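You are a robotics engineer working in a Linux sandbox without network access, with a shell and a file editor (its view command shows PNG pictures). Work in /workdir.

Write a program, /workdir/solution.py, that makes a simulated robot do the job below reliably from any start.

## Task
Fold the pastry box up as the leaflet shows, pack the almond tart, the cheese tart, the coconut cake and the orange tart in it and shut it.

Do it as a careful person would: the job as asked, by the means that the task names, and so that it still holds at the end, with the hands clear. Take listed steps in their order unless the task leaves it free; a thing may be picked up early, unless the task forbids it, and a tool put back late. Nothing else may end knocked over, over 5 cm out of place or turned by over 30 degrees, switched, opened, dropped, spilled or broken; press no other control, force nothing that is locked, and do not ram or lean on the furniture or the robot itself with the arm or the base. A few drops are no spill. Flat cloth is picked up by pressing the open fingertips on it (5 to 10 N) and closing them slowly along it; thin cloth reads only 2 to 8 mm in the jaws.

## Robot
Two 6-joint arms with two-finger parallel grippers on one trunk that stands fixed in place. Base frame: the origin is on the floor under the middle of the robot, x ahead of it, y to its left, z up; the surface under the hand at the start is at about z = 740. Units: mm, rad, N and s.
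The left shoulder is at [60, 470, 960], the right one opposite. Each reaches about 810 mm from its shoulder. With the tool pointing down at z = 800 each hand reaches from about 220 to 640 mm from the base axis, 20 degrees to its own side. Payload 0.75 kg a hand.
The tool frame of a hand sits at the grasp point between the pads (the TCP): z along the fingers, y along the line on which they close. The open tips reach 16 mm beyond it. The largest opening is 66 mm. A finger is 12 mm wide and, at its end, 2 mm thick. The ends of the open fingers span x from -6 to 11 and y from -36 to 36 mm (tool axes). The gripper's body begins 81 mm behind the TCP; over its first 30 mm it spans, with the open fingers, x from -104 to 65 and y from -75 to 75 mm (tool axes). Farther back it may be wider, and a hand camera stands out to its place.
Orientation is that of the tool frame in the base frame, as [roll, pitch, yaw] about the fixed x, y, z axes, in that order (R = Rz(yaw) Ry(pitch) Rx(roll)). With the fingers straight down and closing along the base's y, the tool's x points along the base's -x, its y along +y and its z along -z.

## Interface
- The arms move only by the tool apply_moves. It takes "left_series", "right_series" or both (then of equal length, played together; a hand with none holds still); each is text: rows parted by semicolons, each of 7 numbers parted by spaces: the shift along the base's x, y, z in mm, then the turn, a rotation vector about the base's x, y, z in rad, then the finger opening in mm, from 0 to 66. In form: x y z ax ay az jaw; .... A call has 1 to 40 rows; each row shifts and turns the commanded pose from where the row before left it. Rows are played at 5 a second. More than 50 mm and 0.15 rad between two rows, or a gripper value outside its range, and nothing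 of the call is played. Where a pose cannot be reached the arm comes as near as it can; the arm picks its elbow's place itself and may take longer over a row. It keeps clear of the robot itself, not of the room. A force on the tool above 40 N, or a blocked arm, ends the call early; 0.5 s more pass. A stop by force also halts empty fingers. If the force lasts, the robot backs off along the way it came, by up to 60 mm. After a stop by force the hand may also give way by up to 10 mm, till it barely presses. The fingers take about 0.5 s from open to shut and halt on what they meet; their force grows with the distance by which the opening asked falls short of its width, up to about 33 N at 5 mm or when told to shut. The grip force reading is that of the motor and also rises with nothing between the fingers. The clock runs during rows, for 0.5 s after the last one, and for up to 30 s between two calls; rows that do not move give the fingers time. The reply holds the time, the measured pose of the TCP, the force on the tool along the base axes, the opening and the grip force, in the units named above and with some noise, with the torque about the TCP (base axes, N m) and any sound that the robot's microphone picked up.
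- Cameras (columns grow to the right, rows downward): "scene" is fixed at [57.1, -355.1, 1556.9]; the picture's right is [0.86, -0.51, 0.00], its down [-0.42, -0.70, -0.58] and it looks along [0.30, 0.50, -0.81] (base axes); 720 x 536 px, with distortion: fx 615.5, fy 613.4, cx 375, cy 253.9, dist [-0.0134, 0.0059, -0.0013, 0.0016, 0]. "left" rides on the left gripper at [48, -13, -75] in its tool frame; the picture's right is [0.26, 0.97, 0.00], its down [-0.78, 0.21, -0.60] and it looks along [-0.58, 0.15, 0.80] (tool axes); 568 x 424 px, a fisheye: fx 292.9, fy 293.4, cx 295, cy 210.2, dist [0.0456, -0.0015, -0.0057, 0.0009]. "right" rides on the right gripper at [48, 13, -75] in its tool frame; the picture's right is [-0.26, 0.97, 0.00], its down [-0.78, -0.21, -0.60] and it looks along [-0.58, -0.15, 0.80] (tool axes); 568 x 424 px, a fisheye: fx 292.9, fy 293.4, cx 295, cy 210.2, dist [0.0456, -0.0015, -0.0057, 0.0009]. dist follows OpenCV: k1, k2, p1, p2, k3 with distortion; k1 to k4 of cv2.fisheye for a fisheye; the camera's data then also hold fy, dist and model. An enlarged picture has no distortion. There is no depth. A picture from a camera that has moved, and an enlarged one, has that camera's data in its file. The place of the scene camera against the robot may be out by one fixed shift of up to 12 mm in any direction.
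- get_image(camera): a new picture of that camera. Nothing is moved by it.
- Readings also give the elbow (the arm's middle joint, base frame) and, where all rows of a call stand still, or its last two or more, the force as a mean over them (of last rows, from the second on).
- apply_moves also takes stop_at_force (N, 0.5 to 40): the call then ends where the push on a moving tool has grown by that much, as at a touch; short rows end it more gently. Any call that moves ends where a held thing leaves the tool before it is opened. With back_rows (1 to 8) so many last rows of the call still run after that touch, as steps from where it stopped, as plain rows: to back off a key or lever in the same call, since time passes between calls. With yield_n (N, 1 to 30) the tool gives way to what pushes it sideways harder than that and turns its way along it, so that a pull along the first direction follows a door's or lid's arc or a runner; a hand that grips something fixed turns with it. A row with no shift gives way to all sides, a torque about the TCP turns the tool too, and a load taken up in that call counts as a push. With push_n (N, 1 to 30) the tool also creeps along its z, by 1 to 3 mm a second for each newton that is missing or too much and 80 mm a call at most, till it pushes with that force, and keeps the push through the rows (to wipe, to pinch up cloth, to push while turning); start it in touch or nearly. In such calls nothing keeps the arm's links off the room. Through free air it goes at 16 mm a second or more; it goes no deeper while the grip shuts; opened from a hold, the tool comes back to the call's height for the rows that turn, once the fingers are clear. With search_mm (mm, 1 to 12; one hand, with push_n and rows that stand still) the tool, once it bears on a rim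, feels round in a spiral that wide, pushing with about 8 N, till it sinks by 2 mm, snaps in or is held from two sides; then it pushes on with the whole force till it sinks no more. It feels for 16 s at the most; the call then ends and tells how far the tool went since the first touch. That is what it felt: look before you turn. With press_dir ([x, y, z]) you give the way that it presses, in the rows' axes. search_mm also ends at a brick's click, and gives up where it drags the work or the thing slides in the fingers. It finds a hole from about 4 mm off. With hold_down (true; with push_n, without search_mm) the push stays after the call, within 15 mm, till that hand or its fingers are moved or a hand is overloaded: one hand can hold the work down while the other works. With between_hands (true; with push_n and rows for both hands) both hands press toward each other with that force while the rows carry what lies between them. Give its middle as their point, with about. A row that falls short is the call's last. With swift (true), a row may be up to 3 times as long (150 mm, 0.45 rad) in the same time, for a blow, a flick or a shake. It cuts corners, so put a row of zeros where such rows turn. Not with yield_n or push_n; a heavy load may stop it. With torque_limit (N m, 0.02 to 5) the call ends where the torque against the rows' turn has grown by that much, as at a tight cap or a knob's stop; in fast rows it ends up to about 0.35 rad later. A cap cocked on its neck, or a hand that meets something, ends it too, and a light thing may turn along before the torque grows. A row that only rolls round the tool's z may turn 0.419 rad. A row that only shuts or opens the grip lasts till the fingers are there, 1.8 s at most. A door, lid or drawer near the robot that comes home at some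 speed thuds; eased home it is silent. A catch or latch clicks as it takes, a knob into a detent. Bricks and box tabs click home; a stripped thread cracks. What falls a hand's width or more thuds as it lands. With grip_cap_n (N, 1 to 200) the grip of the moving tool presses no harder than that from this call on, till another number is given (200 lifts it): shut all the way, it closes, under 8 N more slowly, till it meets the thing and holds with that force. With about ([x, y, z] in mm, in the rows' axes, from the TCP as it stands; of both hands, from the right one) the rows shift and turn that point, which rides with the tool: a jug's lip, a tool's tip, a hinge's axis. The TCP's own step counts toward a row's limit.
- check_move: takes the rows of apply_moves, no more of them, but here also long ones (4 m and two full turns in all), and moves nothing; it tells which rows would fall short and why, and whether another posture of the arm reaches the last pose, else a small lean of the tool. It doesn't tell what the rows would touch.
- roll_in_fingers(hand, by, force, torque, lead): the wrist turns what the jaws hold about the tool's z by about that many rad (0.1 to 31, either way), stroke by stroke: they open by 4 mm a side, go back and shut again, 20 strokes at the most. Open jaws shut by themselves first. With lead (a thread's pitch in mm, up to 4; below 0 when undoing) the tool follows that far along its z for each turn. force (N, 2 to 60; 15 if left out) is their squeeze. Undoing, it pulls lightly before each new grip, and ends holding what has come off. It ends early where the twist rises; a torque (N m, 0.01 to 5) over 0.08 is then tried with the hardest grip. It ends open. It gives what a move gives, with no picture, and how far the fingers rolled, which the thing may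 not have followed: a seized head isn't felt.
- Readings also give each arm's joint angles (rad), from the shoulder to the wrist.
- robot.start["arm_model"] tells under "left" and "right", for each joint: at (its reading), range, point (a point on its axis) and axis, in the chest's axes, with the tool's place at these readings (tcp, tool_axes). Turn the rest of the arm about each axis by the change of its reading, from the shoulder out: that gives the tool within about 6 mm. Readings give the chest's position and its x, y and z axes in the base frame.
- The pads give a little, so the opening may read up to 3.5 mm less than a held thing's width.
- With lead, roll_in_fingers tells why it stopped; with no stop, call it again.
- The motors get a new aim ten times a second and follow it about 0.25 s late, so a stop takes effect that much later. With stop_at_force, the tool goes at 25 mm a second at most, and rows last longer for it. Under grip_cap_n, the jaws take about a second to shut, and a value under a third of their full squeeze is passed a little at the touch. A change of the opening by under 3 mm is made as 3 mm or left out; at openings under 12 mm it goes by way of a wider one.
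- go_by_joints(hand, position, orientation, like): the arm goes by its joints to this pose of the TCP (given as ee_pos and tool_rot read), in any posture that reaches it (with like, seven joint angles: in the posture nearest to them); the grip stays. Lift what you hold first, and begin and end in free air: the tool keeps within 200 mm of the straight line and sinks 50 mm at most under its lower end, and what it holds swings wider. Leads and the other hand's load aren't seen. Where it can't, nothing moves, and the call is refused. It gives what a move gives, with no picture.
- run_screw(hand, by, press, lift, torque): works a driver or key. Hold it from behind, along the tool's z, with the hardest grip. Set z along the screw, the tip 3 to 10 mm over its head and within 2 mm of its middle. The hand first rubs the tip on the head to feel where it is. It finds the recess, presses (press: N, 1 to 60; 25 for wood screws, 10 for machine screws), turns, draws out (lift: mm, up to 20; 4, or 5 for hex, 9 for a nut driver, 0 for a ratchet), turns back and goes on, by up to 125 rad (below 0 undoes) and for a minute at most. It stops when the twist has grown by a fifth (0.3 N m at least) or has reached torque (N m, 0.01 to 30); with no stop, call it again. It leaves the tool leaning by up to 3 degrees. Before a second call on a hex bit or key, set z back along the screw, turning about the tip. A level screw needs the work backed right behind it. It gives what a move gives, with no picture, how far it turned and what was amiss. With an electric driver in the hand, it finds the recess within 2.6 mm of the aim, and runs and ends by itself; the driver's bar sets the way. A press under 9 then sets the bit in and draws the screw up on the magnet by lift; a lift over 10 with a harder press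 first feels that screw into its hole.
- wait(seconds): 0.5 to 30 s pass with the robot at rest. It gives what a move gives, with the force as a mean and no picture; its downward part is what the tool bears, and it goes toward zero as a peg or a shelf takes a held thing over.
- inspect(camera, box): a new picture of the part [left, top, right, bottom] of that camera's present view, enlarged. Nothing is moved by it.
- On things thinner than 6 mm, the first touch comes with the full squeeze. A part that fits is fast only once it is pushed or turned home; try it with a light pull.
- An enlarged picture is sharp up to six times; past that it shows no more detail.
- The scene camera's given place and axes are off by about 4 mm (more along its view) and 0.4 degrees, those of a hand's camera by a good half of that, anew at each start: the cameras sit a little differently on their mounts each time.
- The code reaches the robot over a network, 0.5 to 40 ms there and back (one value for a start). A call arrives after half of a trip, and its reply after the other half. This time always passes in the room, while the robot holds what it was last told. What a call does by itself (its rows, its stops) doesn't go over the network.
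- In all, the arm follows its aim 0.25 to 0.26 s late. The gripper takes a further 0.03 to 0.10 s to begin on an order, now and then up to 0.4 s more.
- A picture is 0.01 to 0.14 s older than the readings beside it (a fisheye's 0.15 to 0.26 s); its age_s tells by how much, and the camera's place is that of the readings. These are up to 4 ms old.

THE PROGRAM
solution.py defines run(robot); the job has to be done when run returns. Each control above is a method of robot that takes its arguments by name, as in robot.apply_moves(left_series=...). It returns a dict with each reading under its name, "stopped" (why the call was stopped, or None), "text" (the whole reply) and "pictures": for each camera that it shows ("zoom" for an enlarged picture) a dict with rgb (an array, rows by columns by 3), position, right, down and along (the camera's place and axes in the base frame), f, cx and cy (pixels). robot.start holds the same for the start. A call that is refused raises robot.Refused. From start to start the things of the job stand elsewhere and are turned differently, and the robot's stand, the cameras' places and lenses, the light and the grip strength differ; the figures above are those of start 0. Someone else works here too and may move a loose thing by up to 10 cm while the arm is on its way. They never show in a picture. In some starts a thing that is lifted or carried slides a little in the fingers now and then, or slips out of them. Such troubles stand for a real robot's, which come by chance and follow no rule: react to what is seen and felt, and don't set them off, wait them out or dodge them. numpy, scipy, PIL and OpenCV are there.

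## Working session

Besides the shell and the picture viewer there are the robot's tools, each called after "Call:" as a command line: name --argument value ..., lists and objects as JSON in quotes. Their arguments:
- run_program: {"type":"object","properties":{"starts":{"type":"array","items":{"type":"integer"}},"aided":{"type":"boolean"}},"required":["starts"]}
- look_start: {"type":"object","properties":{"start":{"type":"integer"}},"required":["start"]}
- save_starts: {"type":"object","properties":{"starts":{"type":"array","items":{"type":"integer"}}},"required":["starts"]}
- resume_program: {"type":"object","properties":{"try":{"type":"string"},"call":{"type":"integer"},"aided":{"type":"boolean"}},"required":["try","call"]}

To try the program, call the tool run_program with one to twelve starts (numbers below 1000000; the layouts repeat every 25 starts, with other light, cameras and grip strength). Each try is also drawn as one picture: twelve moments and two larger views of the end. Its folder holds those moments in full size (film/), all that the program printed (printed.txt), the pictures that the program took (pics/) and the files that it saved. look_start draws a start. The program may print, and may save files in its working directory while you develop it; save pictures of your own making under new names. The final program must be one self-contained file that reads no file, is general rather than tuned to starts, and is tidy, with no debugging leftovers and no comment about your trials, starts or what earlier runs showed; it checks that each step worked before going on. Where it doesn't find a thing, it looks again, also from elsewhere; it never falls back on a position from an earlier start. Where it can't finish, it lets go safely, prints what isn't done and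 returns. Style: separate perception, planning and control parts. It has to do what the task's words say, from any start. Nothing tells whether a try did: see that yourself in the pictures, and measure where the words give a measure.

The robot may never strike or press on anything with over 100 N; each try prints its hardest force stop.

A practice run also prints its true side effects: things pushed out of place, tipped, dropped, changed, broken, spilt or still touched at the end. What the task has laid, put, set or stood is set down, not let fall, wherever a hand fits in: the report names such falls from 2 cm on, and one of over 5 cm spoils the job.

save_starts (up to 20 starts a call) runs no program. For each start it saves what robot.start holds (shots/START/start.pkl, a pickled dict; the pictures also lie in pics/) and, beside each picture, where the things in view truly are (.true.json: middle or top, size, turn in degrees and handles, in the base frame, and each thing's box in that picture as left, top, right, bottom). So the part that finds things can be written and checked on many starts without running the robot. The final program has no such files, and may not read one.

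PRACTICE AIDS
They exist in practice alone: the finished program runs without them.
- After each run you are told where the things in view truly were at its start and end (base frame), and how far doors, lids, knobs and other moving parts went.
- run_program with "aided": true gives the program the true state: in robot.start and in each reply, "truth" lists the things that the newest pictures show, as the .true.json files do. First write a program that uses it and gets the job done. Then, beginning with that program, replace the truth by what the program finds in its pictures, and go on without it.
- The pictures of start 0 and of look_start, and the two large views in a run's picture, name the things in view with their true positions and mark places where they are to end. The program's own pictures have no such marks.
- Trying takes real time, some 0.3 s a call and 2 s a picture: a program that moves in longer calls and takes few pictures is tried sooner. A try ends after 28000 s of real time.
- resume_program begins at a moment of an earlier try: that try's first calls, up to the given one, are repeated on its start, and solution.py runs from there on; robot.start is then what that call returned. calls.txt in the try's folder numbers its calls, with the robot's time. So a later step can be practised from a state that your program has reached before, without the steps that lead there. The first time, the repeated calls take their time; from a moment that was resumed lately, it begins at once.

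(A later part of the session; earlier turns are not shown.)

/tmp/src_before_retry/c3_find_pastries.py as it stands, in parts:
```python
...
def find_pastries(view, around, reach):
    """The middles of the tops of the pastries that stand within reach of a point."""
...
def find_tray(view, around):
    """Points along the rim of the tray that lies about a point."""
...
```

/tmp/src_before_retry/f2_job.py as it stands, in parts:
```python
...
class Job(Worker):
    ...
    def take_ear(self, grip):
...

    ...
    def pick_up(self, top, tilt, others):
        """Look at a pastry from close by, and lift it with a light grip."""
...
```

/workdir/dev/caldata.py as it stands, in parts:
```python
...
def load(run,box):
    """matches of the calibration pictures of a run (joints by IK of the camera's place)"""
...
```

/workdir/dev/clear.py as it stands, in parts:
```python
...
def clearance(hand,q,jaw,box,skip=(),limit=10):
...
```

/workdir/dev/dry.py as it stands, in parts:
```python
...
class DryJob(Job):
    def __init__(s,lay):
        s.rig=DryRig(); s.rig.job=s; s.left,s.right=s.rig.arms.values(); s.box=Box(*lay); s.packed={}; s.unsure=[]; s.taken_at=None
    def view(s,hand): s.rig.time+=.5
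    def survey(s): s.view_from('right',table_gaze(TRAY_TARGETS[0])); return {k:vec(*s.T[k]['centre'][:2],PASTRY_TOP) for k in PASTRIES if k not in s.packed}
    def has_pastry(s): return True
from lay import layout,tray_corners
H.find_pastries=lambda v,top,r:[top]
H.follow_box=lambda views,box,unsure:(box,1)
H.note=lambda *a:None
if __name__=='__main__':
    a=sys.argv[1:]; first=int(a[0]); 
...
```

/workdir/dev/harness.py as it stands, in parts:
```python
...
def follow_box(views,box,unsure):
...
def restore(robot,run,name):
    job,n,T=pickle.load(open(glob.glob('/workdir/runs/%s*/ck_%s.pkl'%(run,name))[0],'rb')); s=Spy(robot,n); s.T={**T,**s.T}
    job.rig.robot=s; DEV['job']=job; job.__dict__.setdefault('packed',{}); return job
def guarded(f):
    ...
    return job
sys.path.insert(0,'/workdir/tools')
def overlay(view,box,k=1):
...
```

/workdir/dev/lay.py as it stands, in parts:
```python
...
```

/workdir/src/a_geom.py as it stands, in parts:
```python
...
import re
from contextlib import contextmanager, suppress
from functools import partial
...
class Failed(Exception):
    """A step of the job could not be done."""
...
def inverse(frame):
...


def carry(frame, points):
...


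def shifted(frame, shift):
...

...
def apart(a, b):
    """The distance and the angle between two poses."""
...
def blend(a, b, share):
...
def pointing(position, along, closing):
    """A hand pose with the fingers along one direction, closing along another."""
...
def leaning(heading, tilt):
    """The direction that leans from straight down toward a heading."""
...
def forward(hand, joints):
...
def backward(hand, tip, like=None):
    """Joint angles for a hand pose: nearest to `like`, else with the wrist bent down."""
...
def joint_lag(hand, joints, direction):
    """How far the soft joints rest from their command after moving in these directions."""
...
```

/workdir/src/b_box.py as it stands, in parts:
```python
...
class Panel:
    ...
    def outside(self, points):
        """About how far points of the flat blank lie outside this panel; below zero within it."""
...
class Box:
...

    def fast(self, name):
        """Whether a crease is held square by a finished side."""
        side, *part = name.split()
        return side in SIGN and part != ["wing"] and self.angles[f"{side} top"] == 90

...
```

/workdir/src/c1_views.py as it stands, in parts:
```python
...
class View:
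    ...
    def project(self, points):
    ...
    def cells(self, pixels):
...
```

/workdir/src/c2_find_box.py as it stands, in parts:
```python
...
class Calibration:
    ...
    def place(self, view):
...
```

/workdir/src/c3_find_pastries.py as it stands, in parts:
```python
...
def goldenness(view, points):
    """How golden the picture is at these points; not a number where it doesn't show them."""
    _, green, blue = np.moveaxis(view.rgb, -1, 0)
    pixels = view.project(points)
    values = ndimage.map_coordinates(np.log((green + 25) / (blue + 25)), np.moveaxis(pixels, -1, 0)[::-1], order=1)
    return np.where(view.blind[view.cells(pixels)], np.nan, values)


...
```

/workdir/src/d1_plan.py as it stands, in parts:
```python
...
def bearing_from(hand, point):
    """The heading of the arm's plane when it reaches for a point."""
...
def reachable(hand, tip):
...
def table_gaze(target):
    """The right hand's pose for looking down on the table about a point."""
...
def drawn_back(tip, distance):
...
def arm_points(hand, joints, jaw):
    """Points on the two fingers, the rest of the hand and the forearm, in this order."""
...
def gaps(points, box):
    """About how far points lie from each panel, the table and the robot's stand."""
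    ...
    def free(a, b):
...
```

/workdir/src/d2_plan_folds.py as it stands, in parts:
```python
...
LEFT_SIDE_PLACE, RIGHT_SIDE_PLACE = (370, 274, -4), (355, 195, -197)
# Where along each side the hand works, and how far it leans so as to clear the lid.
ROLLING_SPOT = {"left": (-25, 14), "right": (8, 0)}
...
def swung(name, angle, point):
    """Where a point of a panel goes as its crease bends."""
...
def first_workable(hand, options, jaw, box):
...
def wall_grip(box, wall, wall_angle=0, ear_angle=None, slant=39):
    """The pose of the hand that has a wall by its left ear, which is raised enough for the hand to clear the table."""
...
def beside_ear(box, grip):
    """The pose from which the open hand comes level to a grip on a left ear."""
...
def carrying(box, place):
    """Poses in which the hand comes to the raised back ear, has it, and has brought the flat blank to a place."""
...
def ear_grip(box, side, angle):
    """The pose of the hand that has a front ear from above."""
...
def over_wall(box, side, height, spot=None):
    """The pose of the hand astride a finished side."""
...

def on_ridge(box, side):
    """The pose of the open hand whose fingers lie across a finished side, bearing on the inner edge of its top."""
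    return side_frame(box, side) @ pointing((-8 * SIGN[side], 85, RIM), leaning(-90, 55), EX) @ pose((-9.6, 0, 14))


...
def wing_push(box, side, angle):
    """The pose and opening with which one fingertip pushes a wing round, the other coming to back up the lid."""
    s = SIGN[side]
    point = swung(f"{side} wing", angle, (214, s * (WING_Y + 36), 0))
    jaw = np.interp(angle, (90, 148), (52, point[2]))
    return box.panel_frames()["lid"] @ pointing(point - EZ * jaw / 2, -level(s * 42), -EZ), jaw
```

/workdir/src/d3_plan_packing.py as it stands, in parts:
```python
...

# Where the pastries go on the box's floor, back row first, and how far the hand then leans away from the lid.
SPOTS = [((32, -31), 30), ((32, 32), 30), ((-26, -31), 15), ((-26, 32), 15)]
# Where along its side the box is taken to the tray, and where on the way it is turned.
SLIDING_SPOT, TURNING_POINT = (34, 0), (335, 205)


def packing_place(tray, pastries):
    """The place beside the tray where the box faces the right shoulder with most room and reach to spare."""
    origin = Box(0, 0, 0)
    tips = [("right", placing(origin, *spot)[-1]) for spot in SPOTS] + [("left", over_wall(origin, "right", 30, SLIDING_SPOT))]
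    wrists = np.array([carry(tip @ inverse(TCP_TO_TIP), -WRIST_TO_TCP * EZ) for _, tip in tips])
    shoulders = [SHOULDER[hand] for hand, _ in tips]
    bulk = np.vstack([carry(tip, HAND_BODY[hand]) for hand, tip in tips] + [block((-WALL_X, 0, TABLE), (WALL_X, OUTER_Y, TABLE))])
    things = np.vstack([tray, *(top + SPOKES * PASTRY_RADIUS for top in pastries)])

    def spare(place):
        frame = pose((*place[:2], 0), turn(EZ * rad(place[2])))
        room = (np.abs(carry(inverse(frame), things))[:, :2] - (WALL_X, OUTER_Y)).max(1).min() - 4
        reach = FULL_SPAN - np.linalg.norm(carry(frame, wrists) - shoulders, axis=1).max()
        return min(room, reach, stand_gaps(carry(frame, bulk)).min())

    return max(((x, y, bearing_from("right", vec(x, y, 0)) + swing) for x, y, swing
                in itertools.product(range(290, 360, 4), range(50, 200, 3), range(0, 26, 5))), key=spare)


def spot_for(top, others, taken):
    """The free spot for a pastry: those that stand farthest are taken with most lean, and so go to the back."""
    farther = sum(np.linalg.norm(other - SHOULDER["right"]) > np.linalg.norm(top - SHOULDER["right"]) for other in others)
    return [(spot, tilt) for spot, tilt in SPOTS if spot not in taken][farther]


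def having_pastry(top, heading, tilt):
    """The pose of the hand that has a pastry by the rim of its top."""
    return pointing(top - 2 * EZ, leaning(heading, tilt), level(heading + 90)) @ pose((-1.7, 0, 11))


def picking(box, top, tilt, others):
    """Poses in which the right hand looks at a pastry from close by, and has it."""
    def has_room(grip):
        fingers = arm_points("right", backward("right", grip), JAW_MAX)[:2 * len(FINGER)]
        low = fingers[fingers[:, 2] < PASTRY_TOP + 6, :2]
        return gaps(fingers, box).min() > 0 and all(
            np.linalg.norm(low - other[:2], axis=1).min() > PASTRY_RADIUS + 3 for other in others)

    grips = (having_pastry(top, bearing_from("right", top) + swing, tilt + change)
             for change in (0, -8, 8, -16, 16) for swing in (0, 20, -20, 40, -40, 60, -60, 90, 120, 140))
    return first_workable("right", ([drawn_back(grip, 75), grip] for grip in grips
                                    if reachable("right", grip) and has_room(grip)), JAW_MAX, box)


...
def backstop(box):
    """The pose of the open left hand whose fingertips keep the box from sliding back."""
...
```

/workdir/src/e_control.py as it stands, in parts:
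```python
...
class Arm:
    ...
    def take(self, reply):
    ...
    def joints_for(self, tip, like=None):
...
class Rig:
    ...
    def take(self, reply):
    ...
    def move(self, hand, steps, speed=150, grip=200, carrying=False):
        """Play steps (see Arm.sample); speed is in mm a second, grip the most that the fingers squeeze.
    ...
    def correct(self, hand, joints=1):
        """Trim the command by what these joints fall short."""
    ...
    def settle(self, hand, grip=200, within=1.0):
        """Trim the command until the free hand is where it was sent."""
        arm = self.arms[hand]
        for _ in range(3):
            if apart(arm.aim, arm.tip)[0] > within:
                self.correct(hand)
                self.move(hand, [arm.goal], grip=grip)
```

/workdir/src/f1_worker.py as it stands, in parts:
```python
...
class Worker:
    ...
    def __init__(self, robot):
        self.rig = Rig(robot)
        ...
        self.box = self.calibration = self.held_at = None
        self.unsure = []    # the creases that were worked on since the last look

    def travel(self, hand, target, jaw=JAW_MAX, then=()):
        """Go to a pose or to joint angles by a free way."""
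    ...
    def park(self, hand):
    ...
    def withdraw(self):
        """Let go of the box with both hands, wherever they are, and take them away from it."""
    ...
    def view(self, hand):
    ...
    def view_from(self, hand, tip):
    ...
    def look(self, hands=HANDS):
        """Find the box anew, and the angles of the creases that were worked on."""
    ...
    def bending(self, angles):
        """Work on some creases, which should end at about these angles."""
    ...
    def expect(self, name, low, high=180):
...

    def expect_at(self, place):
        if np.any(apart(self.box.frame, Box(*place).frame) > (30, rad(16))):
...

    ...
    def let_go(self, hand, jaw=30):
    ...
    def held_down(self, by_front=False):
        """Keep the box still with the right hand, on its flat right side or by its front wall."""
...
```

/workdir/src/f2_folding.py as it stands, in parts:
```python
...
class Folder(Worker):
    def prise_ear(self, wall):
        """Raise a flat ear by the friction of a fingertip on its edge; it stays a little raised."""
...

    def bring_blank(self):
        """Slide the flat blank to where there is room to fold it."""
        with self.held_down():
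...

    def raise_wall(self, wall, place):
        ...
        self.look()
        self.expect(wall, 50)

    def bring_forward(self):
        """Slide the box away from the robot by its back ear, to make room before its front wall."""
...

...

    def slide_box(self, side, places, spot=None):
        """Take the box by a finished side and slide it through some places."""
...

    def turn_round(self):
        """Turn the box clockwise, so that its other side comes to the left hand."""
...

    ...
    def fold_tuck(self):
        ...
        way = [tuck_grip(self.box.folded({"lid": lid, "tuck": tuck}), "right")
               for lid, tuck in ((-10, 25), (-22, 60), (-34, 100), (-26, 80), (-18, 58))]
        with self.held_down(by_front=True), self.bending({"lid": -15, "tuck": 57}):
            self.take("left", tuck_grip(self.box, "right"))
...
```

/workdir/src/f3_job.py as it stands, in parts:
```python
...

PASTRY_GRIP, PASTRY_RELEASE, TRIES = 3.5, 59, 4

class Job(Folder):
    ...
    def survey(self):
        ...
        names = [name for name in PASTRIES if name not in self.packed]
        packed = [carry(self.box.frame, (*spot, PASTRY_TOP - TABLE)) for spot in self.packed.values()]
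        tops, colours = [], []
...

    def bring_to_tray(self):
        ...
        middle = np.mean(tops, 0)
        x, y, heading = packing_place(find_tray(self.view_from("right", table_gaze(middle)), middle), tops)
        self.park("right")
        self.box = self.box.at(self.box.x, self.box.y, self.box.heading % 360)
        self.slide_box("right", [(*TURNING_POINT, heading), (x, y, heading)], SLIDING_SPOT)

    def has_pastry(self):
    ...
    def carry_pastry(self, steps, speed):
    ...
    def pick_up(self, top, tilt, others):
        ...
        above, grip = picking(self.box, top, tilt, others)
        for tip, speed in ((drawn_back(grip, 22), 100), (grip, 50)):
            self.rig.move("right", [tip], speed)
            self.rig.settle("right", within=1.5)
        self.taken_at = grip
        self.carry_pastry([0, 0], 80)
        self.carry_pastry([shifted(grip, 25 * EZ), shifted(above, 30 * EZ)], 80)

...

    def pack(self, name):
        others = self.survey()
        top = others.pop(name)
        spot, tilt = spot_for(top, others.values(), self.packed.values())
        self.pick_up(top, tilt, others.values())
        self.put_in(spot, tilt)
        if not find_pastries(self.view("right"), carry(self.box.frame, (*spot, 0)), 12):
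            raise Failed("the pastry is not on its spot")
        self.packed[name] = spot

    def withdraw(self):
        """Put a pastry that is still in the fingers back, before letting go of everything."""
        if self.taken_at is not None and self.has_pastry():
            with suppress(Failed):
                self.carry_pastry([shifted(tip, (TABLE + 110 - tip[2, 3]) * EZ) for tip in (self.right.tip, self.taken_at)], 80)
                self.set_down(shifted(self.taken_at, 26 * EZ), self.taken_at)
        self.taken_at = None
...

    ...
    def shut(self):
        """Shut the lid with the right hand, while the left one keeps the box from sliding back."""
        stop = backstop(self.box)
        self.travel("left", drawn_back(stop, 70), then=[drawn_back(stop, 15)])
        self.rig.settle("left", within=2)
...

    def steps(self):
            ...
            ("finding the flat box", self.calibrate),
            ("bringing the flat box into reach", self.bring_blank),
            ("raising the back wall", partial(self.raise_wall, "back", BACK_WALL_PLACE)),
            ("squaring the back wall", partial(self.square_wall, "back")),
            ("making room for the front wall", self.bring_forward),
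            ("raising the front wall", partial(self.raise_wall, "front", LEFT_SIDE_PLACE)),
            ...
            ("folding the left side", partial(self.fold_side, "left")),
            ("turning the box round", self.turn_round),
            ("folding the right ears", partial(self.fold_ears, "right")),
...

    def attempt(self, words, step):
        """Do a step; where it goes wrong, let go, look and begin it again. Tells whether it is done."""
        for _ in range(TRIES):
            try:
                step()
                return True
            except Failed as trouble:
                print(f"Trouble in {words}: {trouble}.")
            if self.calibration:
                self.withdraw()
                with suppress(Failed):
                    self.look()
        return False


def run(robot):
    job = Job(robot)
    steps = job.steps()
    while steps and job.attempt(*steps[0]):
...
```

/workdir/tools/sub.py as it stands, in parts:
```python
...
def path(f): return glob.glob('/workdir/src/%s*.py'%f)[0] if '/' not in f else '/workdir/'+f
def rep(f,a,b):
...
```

View /tmp/m1.png

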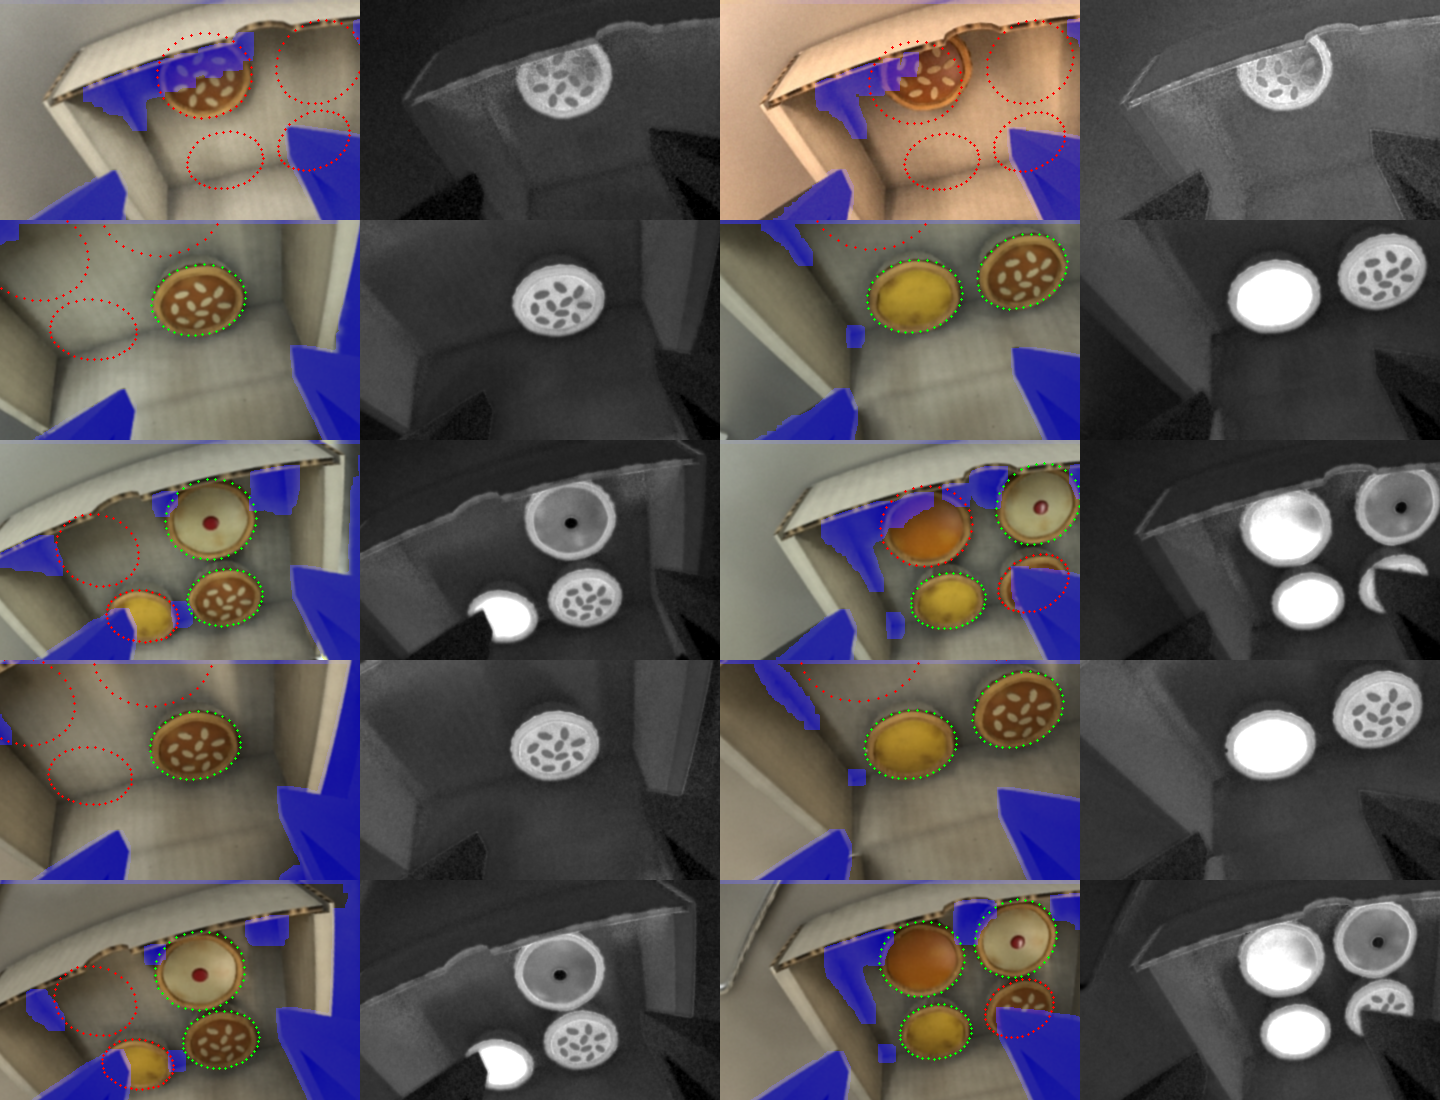

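```bash
cd /workdir && cat > /tmp/lag.py <<'E'
from harness import *
np.set_printoptions(precision=2)
R=[]
for d in sorted(glob.glob('/workdir/runs/068*')):
    L=pickle.load(open(d+'/lag.pkl','rb'))
    for hand in HANDS:
        rows=[r for r in L if r[0]==hand and r[1]=='travel']
        E=np.array([deg(r[4]-r[3]-joint_lag(hand,r[3],r[6])*-1) for r in rows])  # raw lag = true - command
        E0=np.array([deg(r[4]-r[3]) for r in rows]); D=np.array([r[6] for r in rows])
        mm=np.array([apart(forward(hand,r[3]),forward(hand,r[4]))[0] for r in rows])
        print(d[-7:],hand[0],len(rows),'mean',E0.mean(0),'dir',(E0*D).mean(0),'sd',E0.std(0),'mm %.1f %.1f'%(mm.mean(),mm.max()))
L=pickle.load(open('/workdir/runs/068_start23/lag.pkl','rb'))
for r in L:
    if 464<=r[2]<=471 or 476<=r[2]<=480: print(r[2],r[1],'err',deg(r[4]-r[3]),'trim',deg(r[5]),'dir',r[6].round(1))
E
tools/py /tmp/lag.py
```

```text
_start0 l 55 mean [ 0.09 -0.06  0.04 -0.19 -0.01  0.22] dir [-0.03 -0.15  0.1  -0.02  0.   -0.02] sd [0.25 0.32 0.33 0.24 0.32 0.31] mm 2.2 6.3
_start0 r 28 mean [ 0.01  0.09 -0.01  0.07  0.25 -0.14] dir [-0.06 -0.09 -0.22  0.13 -0.12  0.02] sd [0.29 0.4  0.6  0.33 0.47 0.37] mm 3.2 9.0
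start15 l 62 mean [-0.05 -0.13  0.15 -0.2  -0.02  0.01] dir [-0.03 -0.09  0.06 -0.03 -0.08 -0.04] sd [0.21 0.3  0.31 0.22 0.32 0.3 ] mm 2.2 5.6
start15 r 42 mean [ 0.16 -0.04  0.23 -0.36 -0.07  0.16] dir [ 0.03 -0.07 -0.11  0.08 -0.05 -0.07] sd [0.23 0.26 0.47 0.25 0.33 0.35] mm 2.4 6.6
_start2 l 64 mean [ 0.08  0.14  0.04 -0.16 -0.19  0.1 ] dir [ 0.01 -0.21  0.08 -0.03  0.06 -0.05] sd [0.25 0.28 0.3  0.25 0.29 0.28] mm 2.3 4.1
_start2 r 41 mean [ 0.03 -0.03  0.09 -0.18  0.08  0.13] dir [ 0.06 -0.08  0.    0.15 -0.07  0.09] sd [0.17 0.24 0.41 0.33 0.28 0.37] mm 1.8 3.8
start20 l 61 mean [ 0.06  0.05 -0.03 -0.28 -0.11  0.16] dir [-0.11 -0.16 -0.09  0.03  0.03  0.03] sd [0.28 0.29 0.28 0.25 0.28 0.32] mm 2.2 4.8
start20 r 41 mean [ 0.21 -0.    0.18 -0.23 -0.02  0.31] dir [ 0.03 -0.03  0.07  0.15 -0.14  0.04] sd [0.23 0.32 0.63 0.31 0.45 0.33] mm 3.0 6.0
start23 l 68 mean [ 0.01  0.01  0.01 -0.22 -0.02  0.07] dir [-0.04 -0.18  0.1  -0.02 -0.02  0.  ] sd [0.25 0.32 0.33 0.21 0.28 0.31] mm 2.4 5.6
start23 r 49 mean [ 0.09 -0.04  0.08 -0.21  0.18  0.1 ] dir [-0.02 -0.12 -0.05  0.04 -0.07 -0.12] sd [0.25 0.38 0.59 0.37 0.4  0.37] mm 3.2 7.2
_start7 l 64 mean [ 0.06 -0.12  0.05 -0.25 -0.06  0.21] dir [-0.07 -0.11  0.03  0.01  0.   -0.01] sd [0.39 0.34 0.31 0.25 0.32 0.38] mm 2.6 17.2
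_start7 r 61 mean [ 0.09  0.07  0.06 -0.16  0.05  0.09] dir [ 0.06 -0.04  0.14  0.04 -0.12  0.1 ] sd [0.26 0.35 0.62 0.29 0.41 0.35] mm 3.3 9.2
465 pick_up err [-0.43 -0.6   0.12 -1.16  0.31  0.79] trim [0. 0. 0. 0. 0. 0.] dir [ 1.  1. -1.  1. -1. -1.]
466 settle err [-0.03  0.09 -0.11  0.15 -0.21 -0.24] trim [ 0.3   0.42 -0.08  0.81 -0.21 -0.55] dir [ 1.  1. -1.  1. -1. -1.]
467 pick_up err [ 0.36  0.54 -0.46  0.57 -0.54 -0.32] trim [ 0.3   0.42 -0.08  0.81 -0.21 -0.55] dir [ 1.  1. -1.  1. -1. -1.]
468 settle err [ 0.25  0.54 -0.46  0.28 -0.31 -0.03] trim [ 0.05  0.04  0.24  0.42  0.16 -0.33] dir [ 1.  1. -1.  1. -1. -1.]
469 settle err [ 0.07  0.54 -0.46 -0.12 -0.13  0.09] trim [-0.12 -0.34  0.56  0.22  0.37 -0.31] dir [ 1.  1. -1.  1. -1. -1.]
470 settle err [ 0.07  0.43 -0.06 -0.23 -0.13  0.26] trim [-0.17 -0.72  0.88  0.3   0.47 -0.37] dir [ 1.  1. -1.  1. -1. -1.]
471 carry_pastry err [-0.04  0.37  0.17 -0.63  0.1   0.66] trim [-0.17 -0.72  0.88  0.3   0.47 -0.37] dir [ 1.  1. -1.  1. -1. -1.]
476 carry_pastry err [ 0.08 -0.6   0.72 -0.41  0.71  0.06] trim [-0.17 -0.72  0.88  0.3   0.47 -0.37] dir [ 1.  1. -1. -1.  1.  1.]
477 carry_pastry err [-0.09 -0.78  0.8  -0.59  0.72  0.76] trim [-0.17 -0.72  0.88  0.3   0.47 -0.37] dir [ 1.  1. -1. -1. -1.  1.]
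478 settle err [-0.09 -0.15  0.23 -0.19  0.32 -0.16] trim [-0.11 -0.18  0.32  0.71 -0.04 -0.9 ] dir [ 1.  1. -1. -1. -1.  1.]
479 settle err [-0.09 -0.09  0.23  0.16 -0.25 -0.39] trim [-0.04 -0.08  0.16  0.85 -0.27 -0.79] dir [ 1.  1. -1. -1. -1.  1.]
480 set_down err [ 0.02 -0.53  0.34  0.38 -0.11 -0.29] trim [-0.04 -0.08  0.16  0.85 -0.27 -0.79] dir [ 1.  1. -1.  1. -1. -1.]
```

```bash
cd /workdir && cp -r src /tmp/src_068 && mkdir -p bak && cp -r src bak/src_068 && cat tools/sub.py && cat > /tmp/ed1.py <<'E'
import sys; sys.path.insert(0,'/workdir/tools'); from sub import *
rep('e_','''        for _ in range(3):
            if apart(arm.aim, arm.tip)[0] > within:
                self.correct(hand)
                self.move(hand, [arm.goal], grip=grip)
''','''        for at_rest in (False, True, True, True):
            if apart(arm.aim, arm.tip)[0] < within:
                return
            if at_rest:
                short = arm.goal - arm.joints
                arm.direction = np.where(np.abs(short) > rad(0.15), np.sign(short), arm.direction)
                self.correct(hand)
            self.move(hand, [arm.goal], grip=grip)
''')
rep('c3','''    """How golden the picture is at these points; not a number where it doesn't show them."""
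    _, green, blue = np.moveaxis(view.rgb, -1, 0)
    pixels = view.project(points)
    values = ndimage.map_coordinates(np.log((green + 25) / (blue + 25)), np.moveaxis(pixels, -1, 0)[::-1], order=1)
    return np.where(view.blind[view.cells(pixels)], np.nan, values)
''','''    """How golden the picture is at these points; not a number beyond its borders."""
    _, green, blue = np.moveaxis(view.rgb, -1, 0)
    pixels = np.moveaxis(view.project(points), -1, 0)[::-1]
    return ndimage.map_coordinates(np.log((green + 25) / (blue + 25)), pixels, order=1, cval=np.nan)
''')
rep('d2','''    point = swung(f"{side} wing", angle, (214, s * (WING_Y + 36), 0))
    jaw = np.interp(angle, (90, 148), (52, point[2]))
''','''    point = swung(f"{side} wing", angle, (214, s * (WING_Y + np.interp(angle, (20, 55, 95, 140), (39, 45, 45, 36))), 0))
    jaw = np.interp(angle, (90, 148), (62, point[2]))
''')
E
python3 /tmp/ed1.py; ls dev
```

```text
"""helpers for editing src: rep(file, old, new), fn(file, name, new_source)"""
import re,glob
def path(f): return glob.glob('/workdir/src/%s*.py'%f)[0] if '/' not in f else '/workdir/'+f
def rep(f,a,b):
    p=path(f); s=open(p).read(); assert s.count(a)==1,(f,a,s.count(a)); open(p,'w').write(s.replace(a,b))
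def fn(f,src,name=None,before=None):
    """replace (or add) the def/class that src defines; empty src with name deletes"""
    p=path(f); L=open(p).read().split('\n'); src=src.strip('\n')
    name=name or re.search(r'(?:def|class) (\w+)',src).group(1)
    find=lambda n:[i for i,l in enumerate(L) if re.match(r'\s*(def|class) %s\b'%n,l) and (not src or len(l)-len(l.lstrip())==len(src)-len(src.lstrip()))]
    gap=['']*(1 if src.startswith(' ') else 2); hit=find(name)
    if not hit:
        if before:
            i=find(before)[0]; i-=L[i-1].strip().startswith('@'); L[i:i]=src.split('\n')+gap
        else:
            while L and not L[-1]: L.pop()
            L+=gap+src.split('\n')+['']
    else:
        i=hit[0]; ind=len(L[i])-len(L[i].lstrip()); j=i+1
        while j<len(L) and (not L[j].strip() or len(L[j])-len(L[j].lstrip())>ind): j+=1
        if src:
            while not L[j-1].strip(): j-=1
        i-=L[i-1].strip().startswith('@'); L[i:j]=src.split('\n') if src else []
    open(p,'w').write('\n'.join(L))
__pycache__
blankbench.py
caldata.py
calfit.py
clear.py
dry.py
e1.py
flatfit.py
harness.py
lay.py
lib0.py
lookbench.py
ops.py
```

```bash
cd /workdir && diff -r bak/src_068 src | grep -c '^[<>]'
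```

```text
21
```

```bash
cd /workdir && cat > /tmp/ed2.py <<'E'
import sys; sys.path.insert(0,'/workdir/tools'); from sub import *
# generic standing
rep('d3','''# Where along its side the box is taken to the tray, and where on the way it is turned.
SLIDING_SPOT, TURNING_POINT = (34, 0), (335, 205)
''','')
rep('d2','''# Where along each side the hand works,''','''# Where the folded box is turned on its way to the tray.
TURNING_POINT = (335, 205)
# Where along each side the hand works,''')
fn('d2','''
def handle(box):
    """The pose of the left hand that has the box by the firmest part that stands up."""
    if box.fast("right outer"):
        return over_wall(box, "right", 30, (34, 0))
    if box.fast("left outer"):
        return over_wall(box, "left", 30)
    if box.angles["front"] > 70:
        return ear_grip(box, "left", box.angles["left front ear"])
    return wall_grip(box, "back", box.angles["back"], box.angles["left back ear"])
''',before='on_ridge')
fn('d2','''
def sliding(box, place):
    """The places through which the box is slid to a place, in stretches of three."""
    goals = [(*TURNING_POINT, place[2])] * bool(box.fast("right outer") and abs(place[2] - box.heading) > 25) + [place]
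    return np.concatenate([np.linspace(start, goal, 4 + 3 * int(abs(goal[2] - start[2]) / 50))[1:]
                           for start, goal in zip([box.place] + goals, goals)]).reshape(-1, 3, 3)
''',before='on_ridge')
fn('f1','',name='expect_at')
rep('f1','''        self.unsure = []    # the creases''','''        self.place = None   # where the box should stand
        self.unsure = []    # the creases''')
rep('b_','''    def fast(self, name):''','''    def near(self, place):
        return np.all(apart(self.frame, Box(*place).frame) < (24, rad(11)))

    def fast(self, name):''')
for n in ('bring_forward','slide_box','turn_round'): fn('f2','',name=n)
fn('f2','''
    def slide_blank(self, place):
        """Slide the flat blank by its back ear."""
        with self.held_down():
            self.prise_ear("back")
            _, grip, _, there = carrying(self.box, place)
            with self.bending({"left back ear": 28}):
                self.take_ear(grip)
        self.rig.move("left", [there], 90)
        self.box = self.box.at(*place)
        self.rig.move("left", [15, 35, 56, beside_ear(self.box, there), drawn_back(beside_ear(self.box, there), 45)])

    def slide_box(self, place):
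        with self.bending({f"left {wall} ear": self.box.angles[f"left {wall} ear"] for wall in END}):
            self.take("left", handle(self.box), 38)
            for stretch in sliding(self.box, place):
                way = [self.box.at(*each) for each in stretch]
                self.box = way[1]
                self.rig.move("left", [shifted(handle(box), EZ) for box in way], 90)
                self.box = way[2]
            self.let_go("left")
        self.park("left")

    def stand_at(self, place):
        """Bring the box to a place, unless it is there."""
        self.place = place
        if place and not self.box.near(place):
            (self.slide_box if self.box.angles["back"] > 25 else self.slide_blank)(place)
            self.look()
            if not self.box.near(place):
                raise Failed("the box has not come along")
''',name='bring_blank')
rep('f2','''        self.expect(wall, 50)
''','''        self.expect(wall, 50)
        self.place = place
''')
rep('f2','''((-10, 25), (-22, 60), (-34, 100), (-26, 80), (-18, 58))]
        with self.held_down(by_front=True), self.bending({"lid": -15, "tuck": 57}):''','''((-12, 25), (-26, 60), (-41, 100), (-31, 80), (-21, 58))]
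        with self.held_down(by_front=True), self.bending({"lid": -17, "tuck": 56}):''')
rep('f3','self.bring_blank)','partial(self.stand_at, BACK_WALL_PLACE))')
rep('f3','self.bring_forward)','partial(self.stand_at, FRONT_WALL_PLACE))')
rep('f3','self.turn_round)','partial(self.stand_at, RIGHT_SIDE_PLACE))')
rep('f3','''        x, y, heading = packing_place(find_tray(self.view_from("right", table_gaze(middle)), middle), tops)
        self.park("right")
        self.box = self.box.at(self.box.x, self.box.y, self.box.heading % 360)
        self.slide_box("right", [(*TURNING_POINT, heading), (x, y, heading)], SLIDING_SPOT)
''','''        place = packing_place(self.box, find_tray(self.view_from("right", table_gaze(middle)), middle), tops)
        self.park("right")
        self.stand_at(place)
''')
rep('f3','''            try:
                step()''','''            try:
                self.stand_at(self.place)
                step()''')
E
python3 /tmp/ed2.py; grep -h "LOOK" runs/068_start*/printed.txt | awk '{print $4,$5,$6,$7}' | head -0; for s in 0 2 7 15 20 23; do grep -B1 "^== ck" runs/068_start$s/printed.txt | grep LOOK | head -13 | sed 's/.*LOOK [0-9.]* \[\([^]]*\)\].*/\1/' | awk '{printf "%d,%d,%d ",$1,$2,$3}'; echo; done
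```

```text
309,287,-2 310,289,-2 311,288,-2 376,294,-22 366,277,-8 368,275,-8 369,273,-9 372,279,-9 355,197,-196 356,196,-195 355,192,-194 
310,287,-2 307,290,-5 305,288,-4 379,291,-21 363,270,-7 367,269,-8 369,268,-8 370,273,-8 358,197,-196 359,193,-196 365,194,-193 365,196,-193 367,196,-192 
313,283,-2 309,284,0 309,283,-1 372,291,-22 364,273,-7 368,271,-8 369,271,-8 370,270,-9 358,197,-196 359,199,-195 363,206,-194 366,208,-194 363,211,-192 
312,286,-1 309,284,-1 308,283,-1 374,293,-22 361,267,-9 363,265,-10 363,265,-10 363,272,-9 356,197,-196 354,195,-195 353,194,-194 356,197,-194 353,196,-193 
306,288,-2 305,284,-2 304,285,-1 369,301,-26 365,272,-6 366,273,-7 364,271,-7 360,267,-7 354,199,-197 354,201,-196 353,197,-196 353,201,-196 352,203,-196 
309,287,-1 310,285,-2 310,282,-2 373,291,-22 358,269,-10 361,268,-11 362,267,-11 360,265,-11 357,196,-196 359,196,-196 359,195,-194 361,200,-194 361,202,-194 
```

```bash
cd /workdir && cat > /tmp/ed3.py <<'E'
import sys; sys.path.insert(0,'/workdir/tools'); from sub import *
rep('b_','''    def near(self, place):
        return np.all(apart(self.frame, Box(*place).frame) < (24, rad(11)))
''','''    def near(self, place, slack=1):
        return np.all(apart(self.frame, Box(*place).frame) < slack * vec(24, rad(11)))
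''')
rep('f2','def stand_at(self, place):','def stand_at(self, place, slack=1):')
rep('f2','if place and not self.box.near(place):','if place and not self.box.near(place, slack):')
fn('f3','''
    def attempt(self, words, step):
        """Do a step; where it goes wrong, let go, look and begin it again. Tells whether it is done."""
        slack = 1
        for _ in range(TRIES):
            try:
                self.stand_at(self.place, slack)
                step()
                return True
            except Failed as trouble:
                print(f"Trouble in {words}: {trouble}.")
                slack = 0.3 if isinstance(trouble, Unreachable) else 1
            if self.calibration:
                self.withdraw()
                with suppress(Failed):
                    self.look()
        return False
''')
rep('d3','''# Where the pastries go on the box's floor, back row first, and how far the hand then leans away from the lid.
SPOTS = [((32, -31), 30), ((32, 32), 30), ((-26, -31), 15), ((-26, 32), 15)]
''','''# Where the pastries go on the box's floor, back row first, and how the hand then leans to clear the walls and the lid.
Spot = namedtuple("Spot", "x y swing tilt")
SPOTS = [Spot(32, -31, -14, 30), Spot(32, 32, 8, 30), Spot(-25, -31, -14, 15), Spot(-25, 32, 8, 15)]
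RELEASE_JAW = 59
''')
rep('a_','from contextlib','from collections import namedtuple\nfrom contextlib')
rep('d3','def packing_place(tray, pastries):','def packing_place(box, tray, pastries):')
rep('d3','''    origin = Box(0, 0, 0)
    tips = [("right", placing(origin, *spot)[-1]) for spot in SPOTS] + [("left", over_wall(origin, "right", 30, SLIDING_SPOT))]
''','''    origin = box.at(0, 0, 0)
    tips = [("right", placing(origin, spot)) for spot in SPOTS] + [("left", handle(origin))]
''')
rep('d3','vec(x, y, 0)) + swing) for','vec(x, y, 0)) + swing - 360) for')
rep('d3','return [(spot, tilt) for spot, tilt in SPOTS if spot not in taken][farther]','return free[farther]')
rep('d3','def spot_for(top, others, taken):','def spot_for(top, others, free):')
fn('d3','''
def spot_top(box, spot):
    return carry(box.frame, (spot.x, spot.y, PASTRY_TOP - TABLE))
''',before='having_pastry')
fn('d3','''
def fingers_fit(box, grip, jaw, others, margin):
    """Whether the right hand's fingers go in between the box and the other pastries."""
    fingers = arm_points("right", backward("right", grip), jaw)[:2 * len(FINGER)]
    low = fingers[fingers[:, 2] < PASTRY_TOP + 2 * margin, :2]
    return gaps(fingers, box).min() > 0 and all(
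        np.linalg.norm(low - other[:2], axis=1).min() > PASTRY_RADIUS + margin for other in others)
''',before='picking')
fn('d3','''
def picking(box, top, tilt, others):
    """Poses in which the right hand looks at a pastry from close by, and has it."""
    grips = (having_pastry(top, bearing_from("right", top) + swing, tilt + change)
             for change in (0, -8, 8, -16, 16) for swing in (0, 20, -20, 40, -40, 60, -60, 90, 120, 140))
    return first_workable("right", ([drawn_back(grip, 75), grip] for grip in grips
                                    if reachable("right", grip) and fingers_fit(box, grip, JAW_MAX, others, 3)), JAW_MAX, box)
''')
fn('d3','''
def placing(box, spot, height=0):
    """The pose of the right hand that has a pastry at a height over its spot."""
    return having_pastry(spot_top(box, spot) + height * EZ, box.heading + spot.swing, spot.tilt)


def over_box(box, spot):
    """The pose in which the right hand brings a pastry over the box, between the front wall and the tuck."""
    return placing(box, spot._replace(x=-9, tilt=30), 80)


def inside_gaze(box):
    """The pose from which the right hand's camera sees the whole floor of the box."""
    return box.frame @ pointing((-10, 0, 145), leaning(0, 18), EY)
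''')
rep('f3','PASTRY_GRIP, PASTRY_RELEASE, TRIES = 3.5, 59, 4','PASTRY_GRIP, TRIES = 2.5, 5')
rep('f3','packed = [carry(self.box.frame, (*spot, PASTRY_TOP - TABLE)) for spot in self.packed.values()]','packed = [spot_top(self.box, spot) for spot in self.packed.values()]')
fn('f3','''
    def set_down(self, down):
        over = shifted(down, 27 * EZ)
        self.carry_pastry([over], 80)
        self.rig.settle("right", PASTRY_GRIP, 1.5)
        self.rig.move("right", [down], 50, PASTRY_GRIP)
        self.rig.move("right", [RELEASE_JAW, RELEASE_JAW], grip=PASTRY_GRIP)
        self.taken_at = None
        self.rig.move("right", [over], 100)
''')
fn('f3','''
    def put_in(self, spot):
        """See that the box still stands where it did, and set the pastry that the hand has down on its spot."""
        before_box = shifted(drawn_back(over_box(self.box, spot), 40), -60 * self.box.frame[:3, 0])
        self.right.trim = np.zeros(6)
        self.carry_pastry([self.right.joints_for(before_box)], 150)
        box, agreed = follow_box([self.view("right")], self.box, [])
        if agreed < 0.35 or not box.near(self.box.place, 0.6):
            raise Failed("the box is no longer where it was")
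        self.carry_pastry([over_box(self.box, spot)], 100)
        self.rig.settle("right", PASTRY_GRIP, 3)
        self.set_down(placing(self.box, spot))
        self.rig.move("right", [over_box(self.box, spot)], 100)

    def free_spots(self):
        return [spot for spot in SPOTS if spot not in self.packed.values()]

    def newly_packed(self):
        """Look into the box from close by. Gives a pastry that has come into it, if any, and the free spot nearest to that."""
        view = self.view_from("right", inside_gaze(self.box))
        box, agreed = follow_box([view], self.box, [])
        if agreed < 0.45 or not box.near(self.place):
            raise Failed("the box is no longer where it was")
        self.box = self.box.at(*box.place)
        tops = [top for top in find_pastries(view, box.place, 70) if PANELS["floor"].outside(carry(inverse(box.frame), top)) < 0]
        for spot in self.packed.values():
            tops.sort(key=lambda top: np.linalg.norm(top - spot_top(box, spot)))
            del tops[:bool(tops) and np.linalg.norm(tops[0] - spot_top(box, spot)) < PASTRY_RADIUS]
        return min(itertools.product(tops, self.free_spots()), default=None,
                   key=lambda pair: np.linalg.norm(pair[0] - spot_top(box, pair[1])))

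    def straighten(self, top, spot):
        """Set a pastry in the box right if it has come down beside its spot, so far as the fingers can get at it."""
        x, y, _ = carry(inverse(self.box.frame), top)
        grip = placing(self.box, spot._replace(x=np.clip(x, spot.x - 6, spot.x + 6), y=y))
        others = [spot_top(self.box, other) for other in self.packed.values()]
        if np.hypot(x - spot.x, y - spot.y) > 7 and abs(x - spot.x) < 15 and fingers_fit(self.box, grip, RELEASE_JAW, others, 0):
            self.travel("right", over_box(self.box, spot), RELEASE_JAW)
            self.grasp(shifted(grip, 27 * EZ), grip)
            self.set_down(placing(self.box, spot))
            self.rig.move("right", [over_box(self.box, spot)], 100)
''')
fn('f3','''
    def grasp(self, near, grip):
        for tip, speed in ((near, 100), (grip, 50)):
            self.rig.move("right", [tip], speed)
            self.rig.settle("right", within=1.8)
        self.taken_at = grip
        self.carry_pastry([0, 0], 80)
''',before='pick_up')
rep('f3','''        for tip, speed in ((drawn_back(grip, 22), 100), (grip, 50)):
            self.rig.move("right", [tip], speed)
            self.rig.settle("right", within=1.5)
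        self.taken_at = grip
        self.carry_pastry([0, 0], 80)
''','''        self.grasp(drawn_back(grip, 22), grip)
''')
fn('f3','''
    def pack(self, name):
        found = self.newly_packed()
        if not found:
            others = self.survey()
            top = others.pop(name)
            spot = spot_for(top, others.values(), self.free_spots())
            self.pick_up(top, spot.tilt, others.values())
            self.put_in(spot)
            found = self.newly_packed()
        if not found:
            raise Failed("the pastry is not in the box")
        self.straighten(*found)
        self.packed[name] = found[1]
''')
rep('f3','del tops[:bool(tops) and np.linalg.norm(tops[0] - spot_top(box, spot)) < PASTRY_RADIUS]','''if tops and np.linalg.norm(tops[0] - spot_top(box, spot)) < PASTRY_RADIUS:
                del tops[0]''')
rep('f3','self.set_down(shifted(self.taken_at, 26 * EZ), self.taken_at)','self.set_down(self.taken_at)')
rep('f3','''        stop = backstop(self.box)
''','''        stop, self.place = backstop(self.box), None
''')
rep('dev/dry.py','s.taken_at=None','s.taken_at=None; s.place=None; s.put=None')
rep('dev/dry.py','''    def has_pastry(s): return True
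''','''    def has_pastry(s): return True
    def put_in(s,spot): Job.put_in(s,spot); s.put=spot
    def newly_packed(s):
        s.view_from('right',inside_gaze(s.box)); p,s.put=s.put,None
        return p and (spot_top(s.box,p),p)
''')
rep('dev/harness.py',"job.__dict__.setdefault('packed',{});","job.__dict__.setdefault('place',None);")
E
python3 /tmp/ed3.py; tools/py dev/dry.py 13 15 | grep -v "^   travel [lr] [0-9]* \[[^]]*\] *$" | cut -c1-140 | awk '/## 16/{s=1} /## 19/{s=0} !s || /\/|STAND|LIMIT|##/'
```

```text
layout 15
## 13 folding the tuck t=634
   travel r 11 [ 57  51  66  26  25 -36] rail/left wing 4 
   held_down r 1 [ 57  53  66  27  24 -38] rail/left wing 4 f/left inner 5 f/left top 5 f/left outer 8 f/left front ear 8 
   pinch r 3 [ 57  53  66  27  24 -38] f/front -0 rail/left wing 4 f/left inner 5 f/left top 5 f/left front ear 7 f/left outer 8 
   press_down r 6 [ 57  55  68  24  26 -38] f/table -6 f/left front ear -1 f/left outer -1 f/front -1 f/left inner -0 f/floor 0 f/left 
   take l 3 [ 13  -1 125  55  73  62]  
   pinch l 4 [ 13  -1 125  55  73  62] f/tuck -1 
   fold_tuck l 9 [ 14  21 122  49  96  94] f/tuck -1 
   fold_tuck l 4 [ 14  10 120  50  90  86] f/tuck 0 
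   let_go l 5 [  6  11 111  46 100  88] f/tuck -0 f/lid 6 f/right wing 8 
   held_down r 6 [ 57  53  66  27  24 -38] f/left outer -1 f/left front ear -1 f/front -1 f/left inner -0 f/floor 3 f/left top 3 f/ta 
   held_down r 3 [ 57  45  64  20  32 -30]  
## 14 bringing the box to the tray t=683
   take l 3 [ 33  29 106   0  46  16] cube/right wing 9 
   pinch l 3 [ 33  29 106   0  46  16] f/right front ear -1 f/right top -1 f/right outer -0 f/right inner -0 cube/right wing 9 
   slide_box l 6 [ 35  34  95   0  51 -18] f/right front ear -1 f/right top -1 f/right outer -0 f/right inner -0 cube/right wing 9 
   slide_box l 6 [ 39  37  89   0  54 -48] f/right front ear -1 f/right top -1 f/right outer -0 f/right inner -0 cube/right wing 9 
   slide_box l 6 [ 49  43  78   0  59 -39] f/right front ear -1 f/right top -1 f/right outer -0 f/right inner -0 cube/right wing 9 
   let_go l 5 [ 49  37  75   0  68 -39] cube/right wing 9 
## 15 packing the almond tart t=717
   grasp r 3 [ 49  39  91  30  25 -49]  
   grasp r 3 [ 50  43  88  30  24 -49]  
   carry_pastry r 4 [ 50  43  88  30  24 -49]  
   carry_pastry r 7 [ 48  27  96  25  32 -44]  
   carry_pastry r 4 [ 58  32  83  17  38 -31]  
   carry_pastry r 5 [ 62  49  59  12  44 -23]  
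   carry_pastry r 5 [ 64  63  41  10  47 -19] d405/tuck 9 
   set_down r 3 [ 64  66  41  10  45 -20] d405/lid 5 f/floor 7  NEARLIMIT
   set_down r 4 [ 64  66  41  10  45 -20] d405/lid 5 f/right top 7 f/right inner 7 f/floor 7  NEARLIMIT
   set_down r 2 [ 64  63  41  10  47 -19] d405/lid 9 
   put_in r 4 [ 62  49  59  12  44 -23]  
## 16 packing the cheese tart t=741
   set_down r 3 [ 67  62  49  23  46 -47] cube/front 6 d405/lid 6 f/floor 7  STAND 11
   set_down r 4 [ 67  62  49  23  46 -47] f/left top 3 f/left inner 3 cube/front 6 d405/lid 6 f/floor 7 f/left front ear 7 f/left ou  STAND 
   set_down r 2 [ 67  59  49  22  48 -46] f/left top 8 f/left inner 8 
## 17 packing the coconut cake t=766
   carry_pastry r 4 [ 63  61  42   5  63 -17] d405/right wing 9 
   set_down r 3 [ 63  63  42   5  60 -18] f/front 2 f/floor 7 d405/right wing 9 
   set_down r 4 [ 63  63  42   5  60 -18] f/front 0 f/right top 4 f/right inner 4 f/floor 7 f/right front ear 9 d405/right wing 9 
   set_down r 2 [ 63  61  42   5  63 -17] f/front 3 f/right top 9 f/right inner 9 d405/right wing 9 
## 18 packing the orange tart t=789
   set_down r 3 [ 67  57  55  10  56 -39] f/front 3 f/floor 7 rail/stand 10  STAND 10
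   set_down r 4 [ 67  57  55  10  56 -39] f/front -1 f/left top 3 f/left inner 3 f/floor 7 f/left front ear 9 rail/stand 10  STAND 10
   set_down r 2 [ 67  55  55  10  59 -38] f/front 6 f/left top 8 f/left inner 8 
## 19 shutting the box t=812
   shut l 2 [ 23  27 141 108  51  13] f/back 1 f/lid 9 
FAILED shutting the box the right arm is too short for [299. 193. 941.] ['draw_lid_over', 'reach_tuck', 'travel', 'move', 'sample', 'joints_
t 817.1999999999999
```

```bash
cd /workdir && cat > /tmp/sp.py <<'E'
from clear import *
A={n:90. for n in NAMES[1:]}; A.update(lid=-15,tuck=54)
box=Box(306,108,90,A)
for x,y in ((32,-31),(32,31),(-25,-31),(-25,31)):
    res=[]
    for sw in (-14,-10,-5,0,5,10):
        for t in ((26,28,30,32) if x>0 else (6,9,12,15)):
            s=Spot(x,y,sw,t); worst=(99,'')
            P=[placing(box,s),placing(box,s,14),*[blend(placing(box,s,27),over_box(box,s),k) for k in (0,.25,.5,.75,1)]]
            try: Q=[backward('right',p) for p in P]
            except Unreachable: continue
            worst=min(clearance('right',q,59,box,('floor','table'),8) for q in Q)
            res.append((round(worst[0],1),sw,t,round(deg(Q[0][1])),worst[1]))
    res.sort(reverse=True); print(x,y)
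    for r in res[:6]: print('  ',*r)
E
tools/py /tmp/sp.py | cut -c1-130
```

```text
32 -31
   6.5 -14 32 61 d405/lid 7 f/right top 8 f/right inner 8
   6.1 -10 32 61 f/right inner 6 f/right top 6 d405/lid 7 cube/front 8
   2.5 -10 30 62 d405/lid 2 f/right top 6 f/right inner 6
   1.8 -14 30 62 d405/lid 2 f/right top 7 f/right inner 7
   0.7 -5 30 63 f/right top 1 f/right inner 1 d405/lid 4 f/right front ear 5 f/right outer 6
   -0.3 -5 32 62 f/right inner -0 f/right top -0 f/right front ear 4 f/right outer 6 cube/front 7
32 31
   3.8 10 32 58 cube/front 4 f/left inner 6 f/left top 6 d405/lid 7
   2.5 10 30 59 d405/lid 2 cube/front 5 f/left top 6 f/left inner 6
   0.7 5 30 58 f/left inner 1 f/left top 1 d405/lid 4 f/left front ear 5 cube/front 6 f/left outer 6
   -0.3 5 32 57 f/left inner -0 f/left top -0 f/left front ear 4 cube/front 5 f/left outer 6
   -0.5 0 30 57 f/left inner -1 f/left top 0 f/left outer 1 f/left front ear 2 d405/lid 5
   -0.5 0 28 58 f/left inner -1 f/left top -0 d405/lid 0 f/left outer 3 f/left front ear 4
-25 -31
   4.2 -5 9 66 f/right inner 4 f/right top 4 f/front 6
   4.1 -5 6 72 f/right inner 4 f/right top 4 d405/lid 4
   3.9 -5 12 63 f/front 4 f/right inner 4 f/right top 4
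   3.3 -10 6 72 f/right inner 3 f/right top 4 d405/lid 4 f/front 4
   2.4 0 9 67 f/right top 2 f/right inner 2 f/right front ear 6
   2.3 0 15 61 f/right inner 2 f/right top 3 f/front 3 f/right front ear 6 f/right outer 7
-25 31
   4.2 5 9 58 f/left inner 4 f/left top 4 f/front 6
   4.1 5 6 61 f/left inner 4 f/left top 4 d405/lid 4
   3.9 5 12 56 f/front 4 f/left inner 4 f/left top 4
   3.3 10 6 61 f/left inner 3 f/left top 4 d405/lid 4 f/front 4
   2.8 0 6 61 f/left top 3 f/left inner 3 d405/lid 6 f/left front ear 7
   2.4 0 9 58 f/left top 2 f/left inner 2 f/left front ear 6
```

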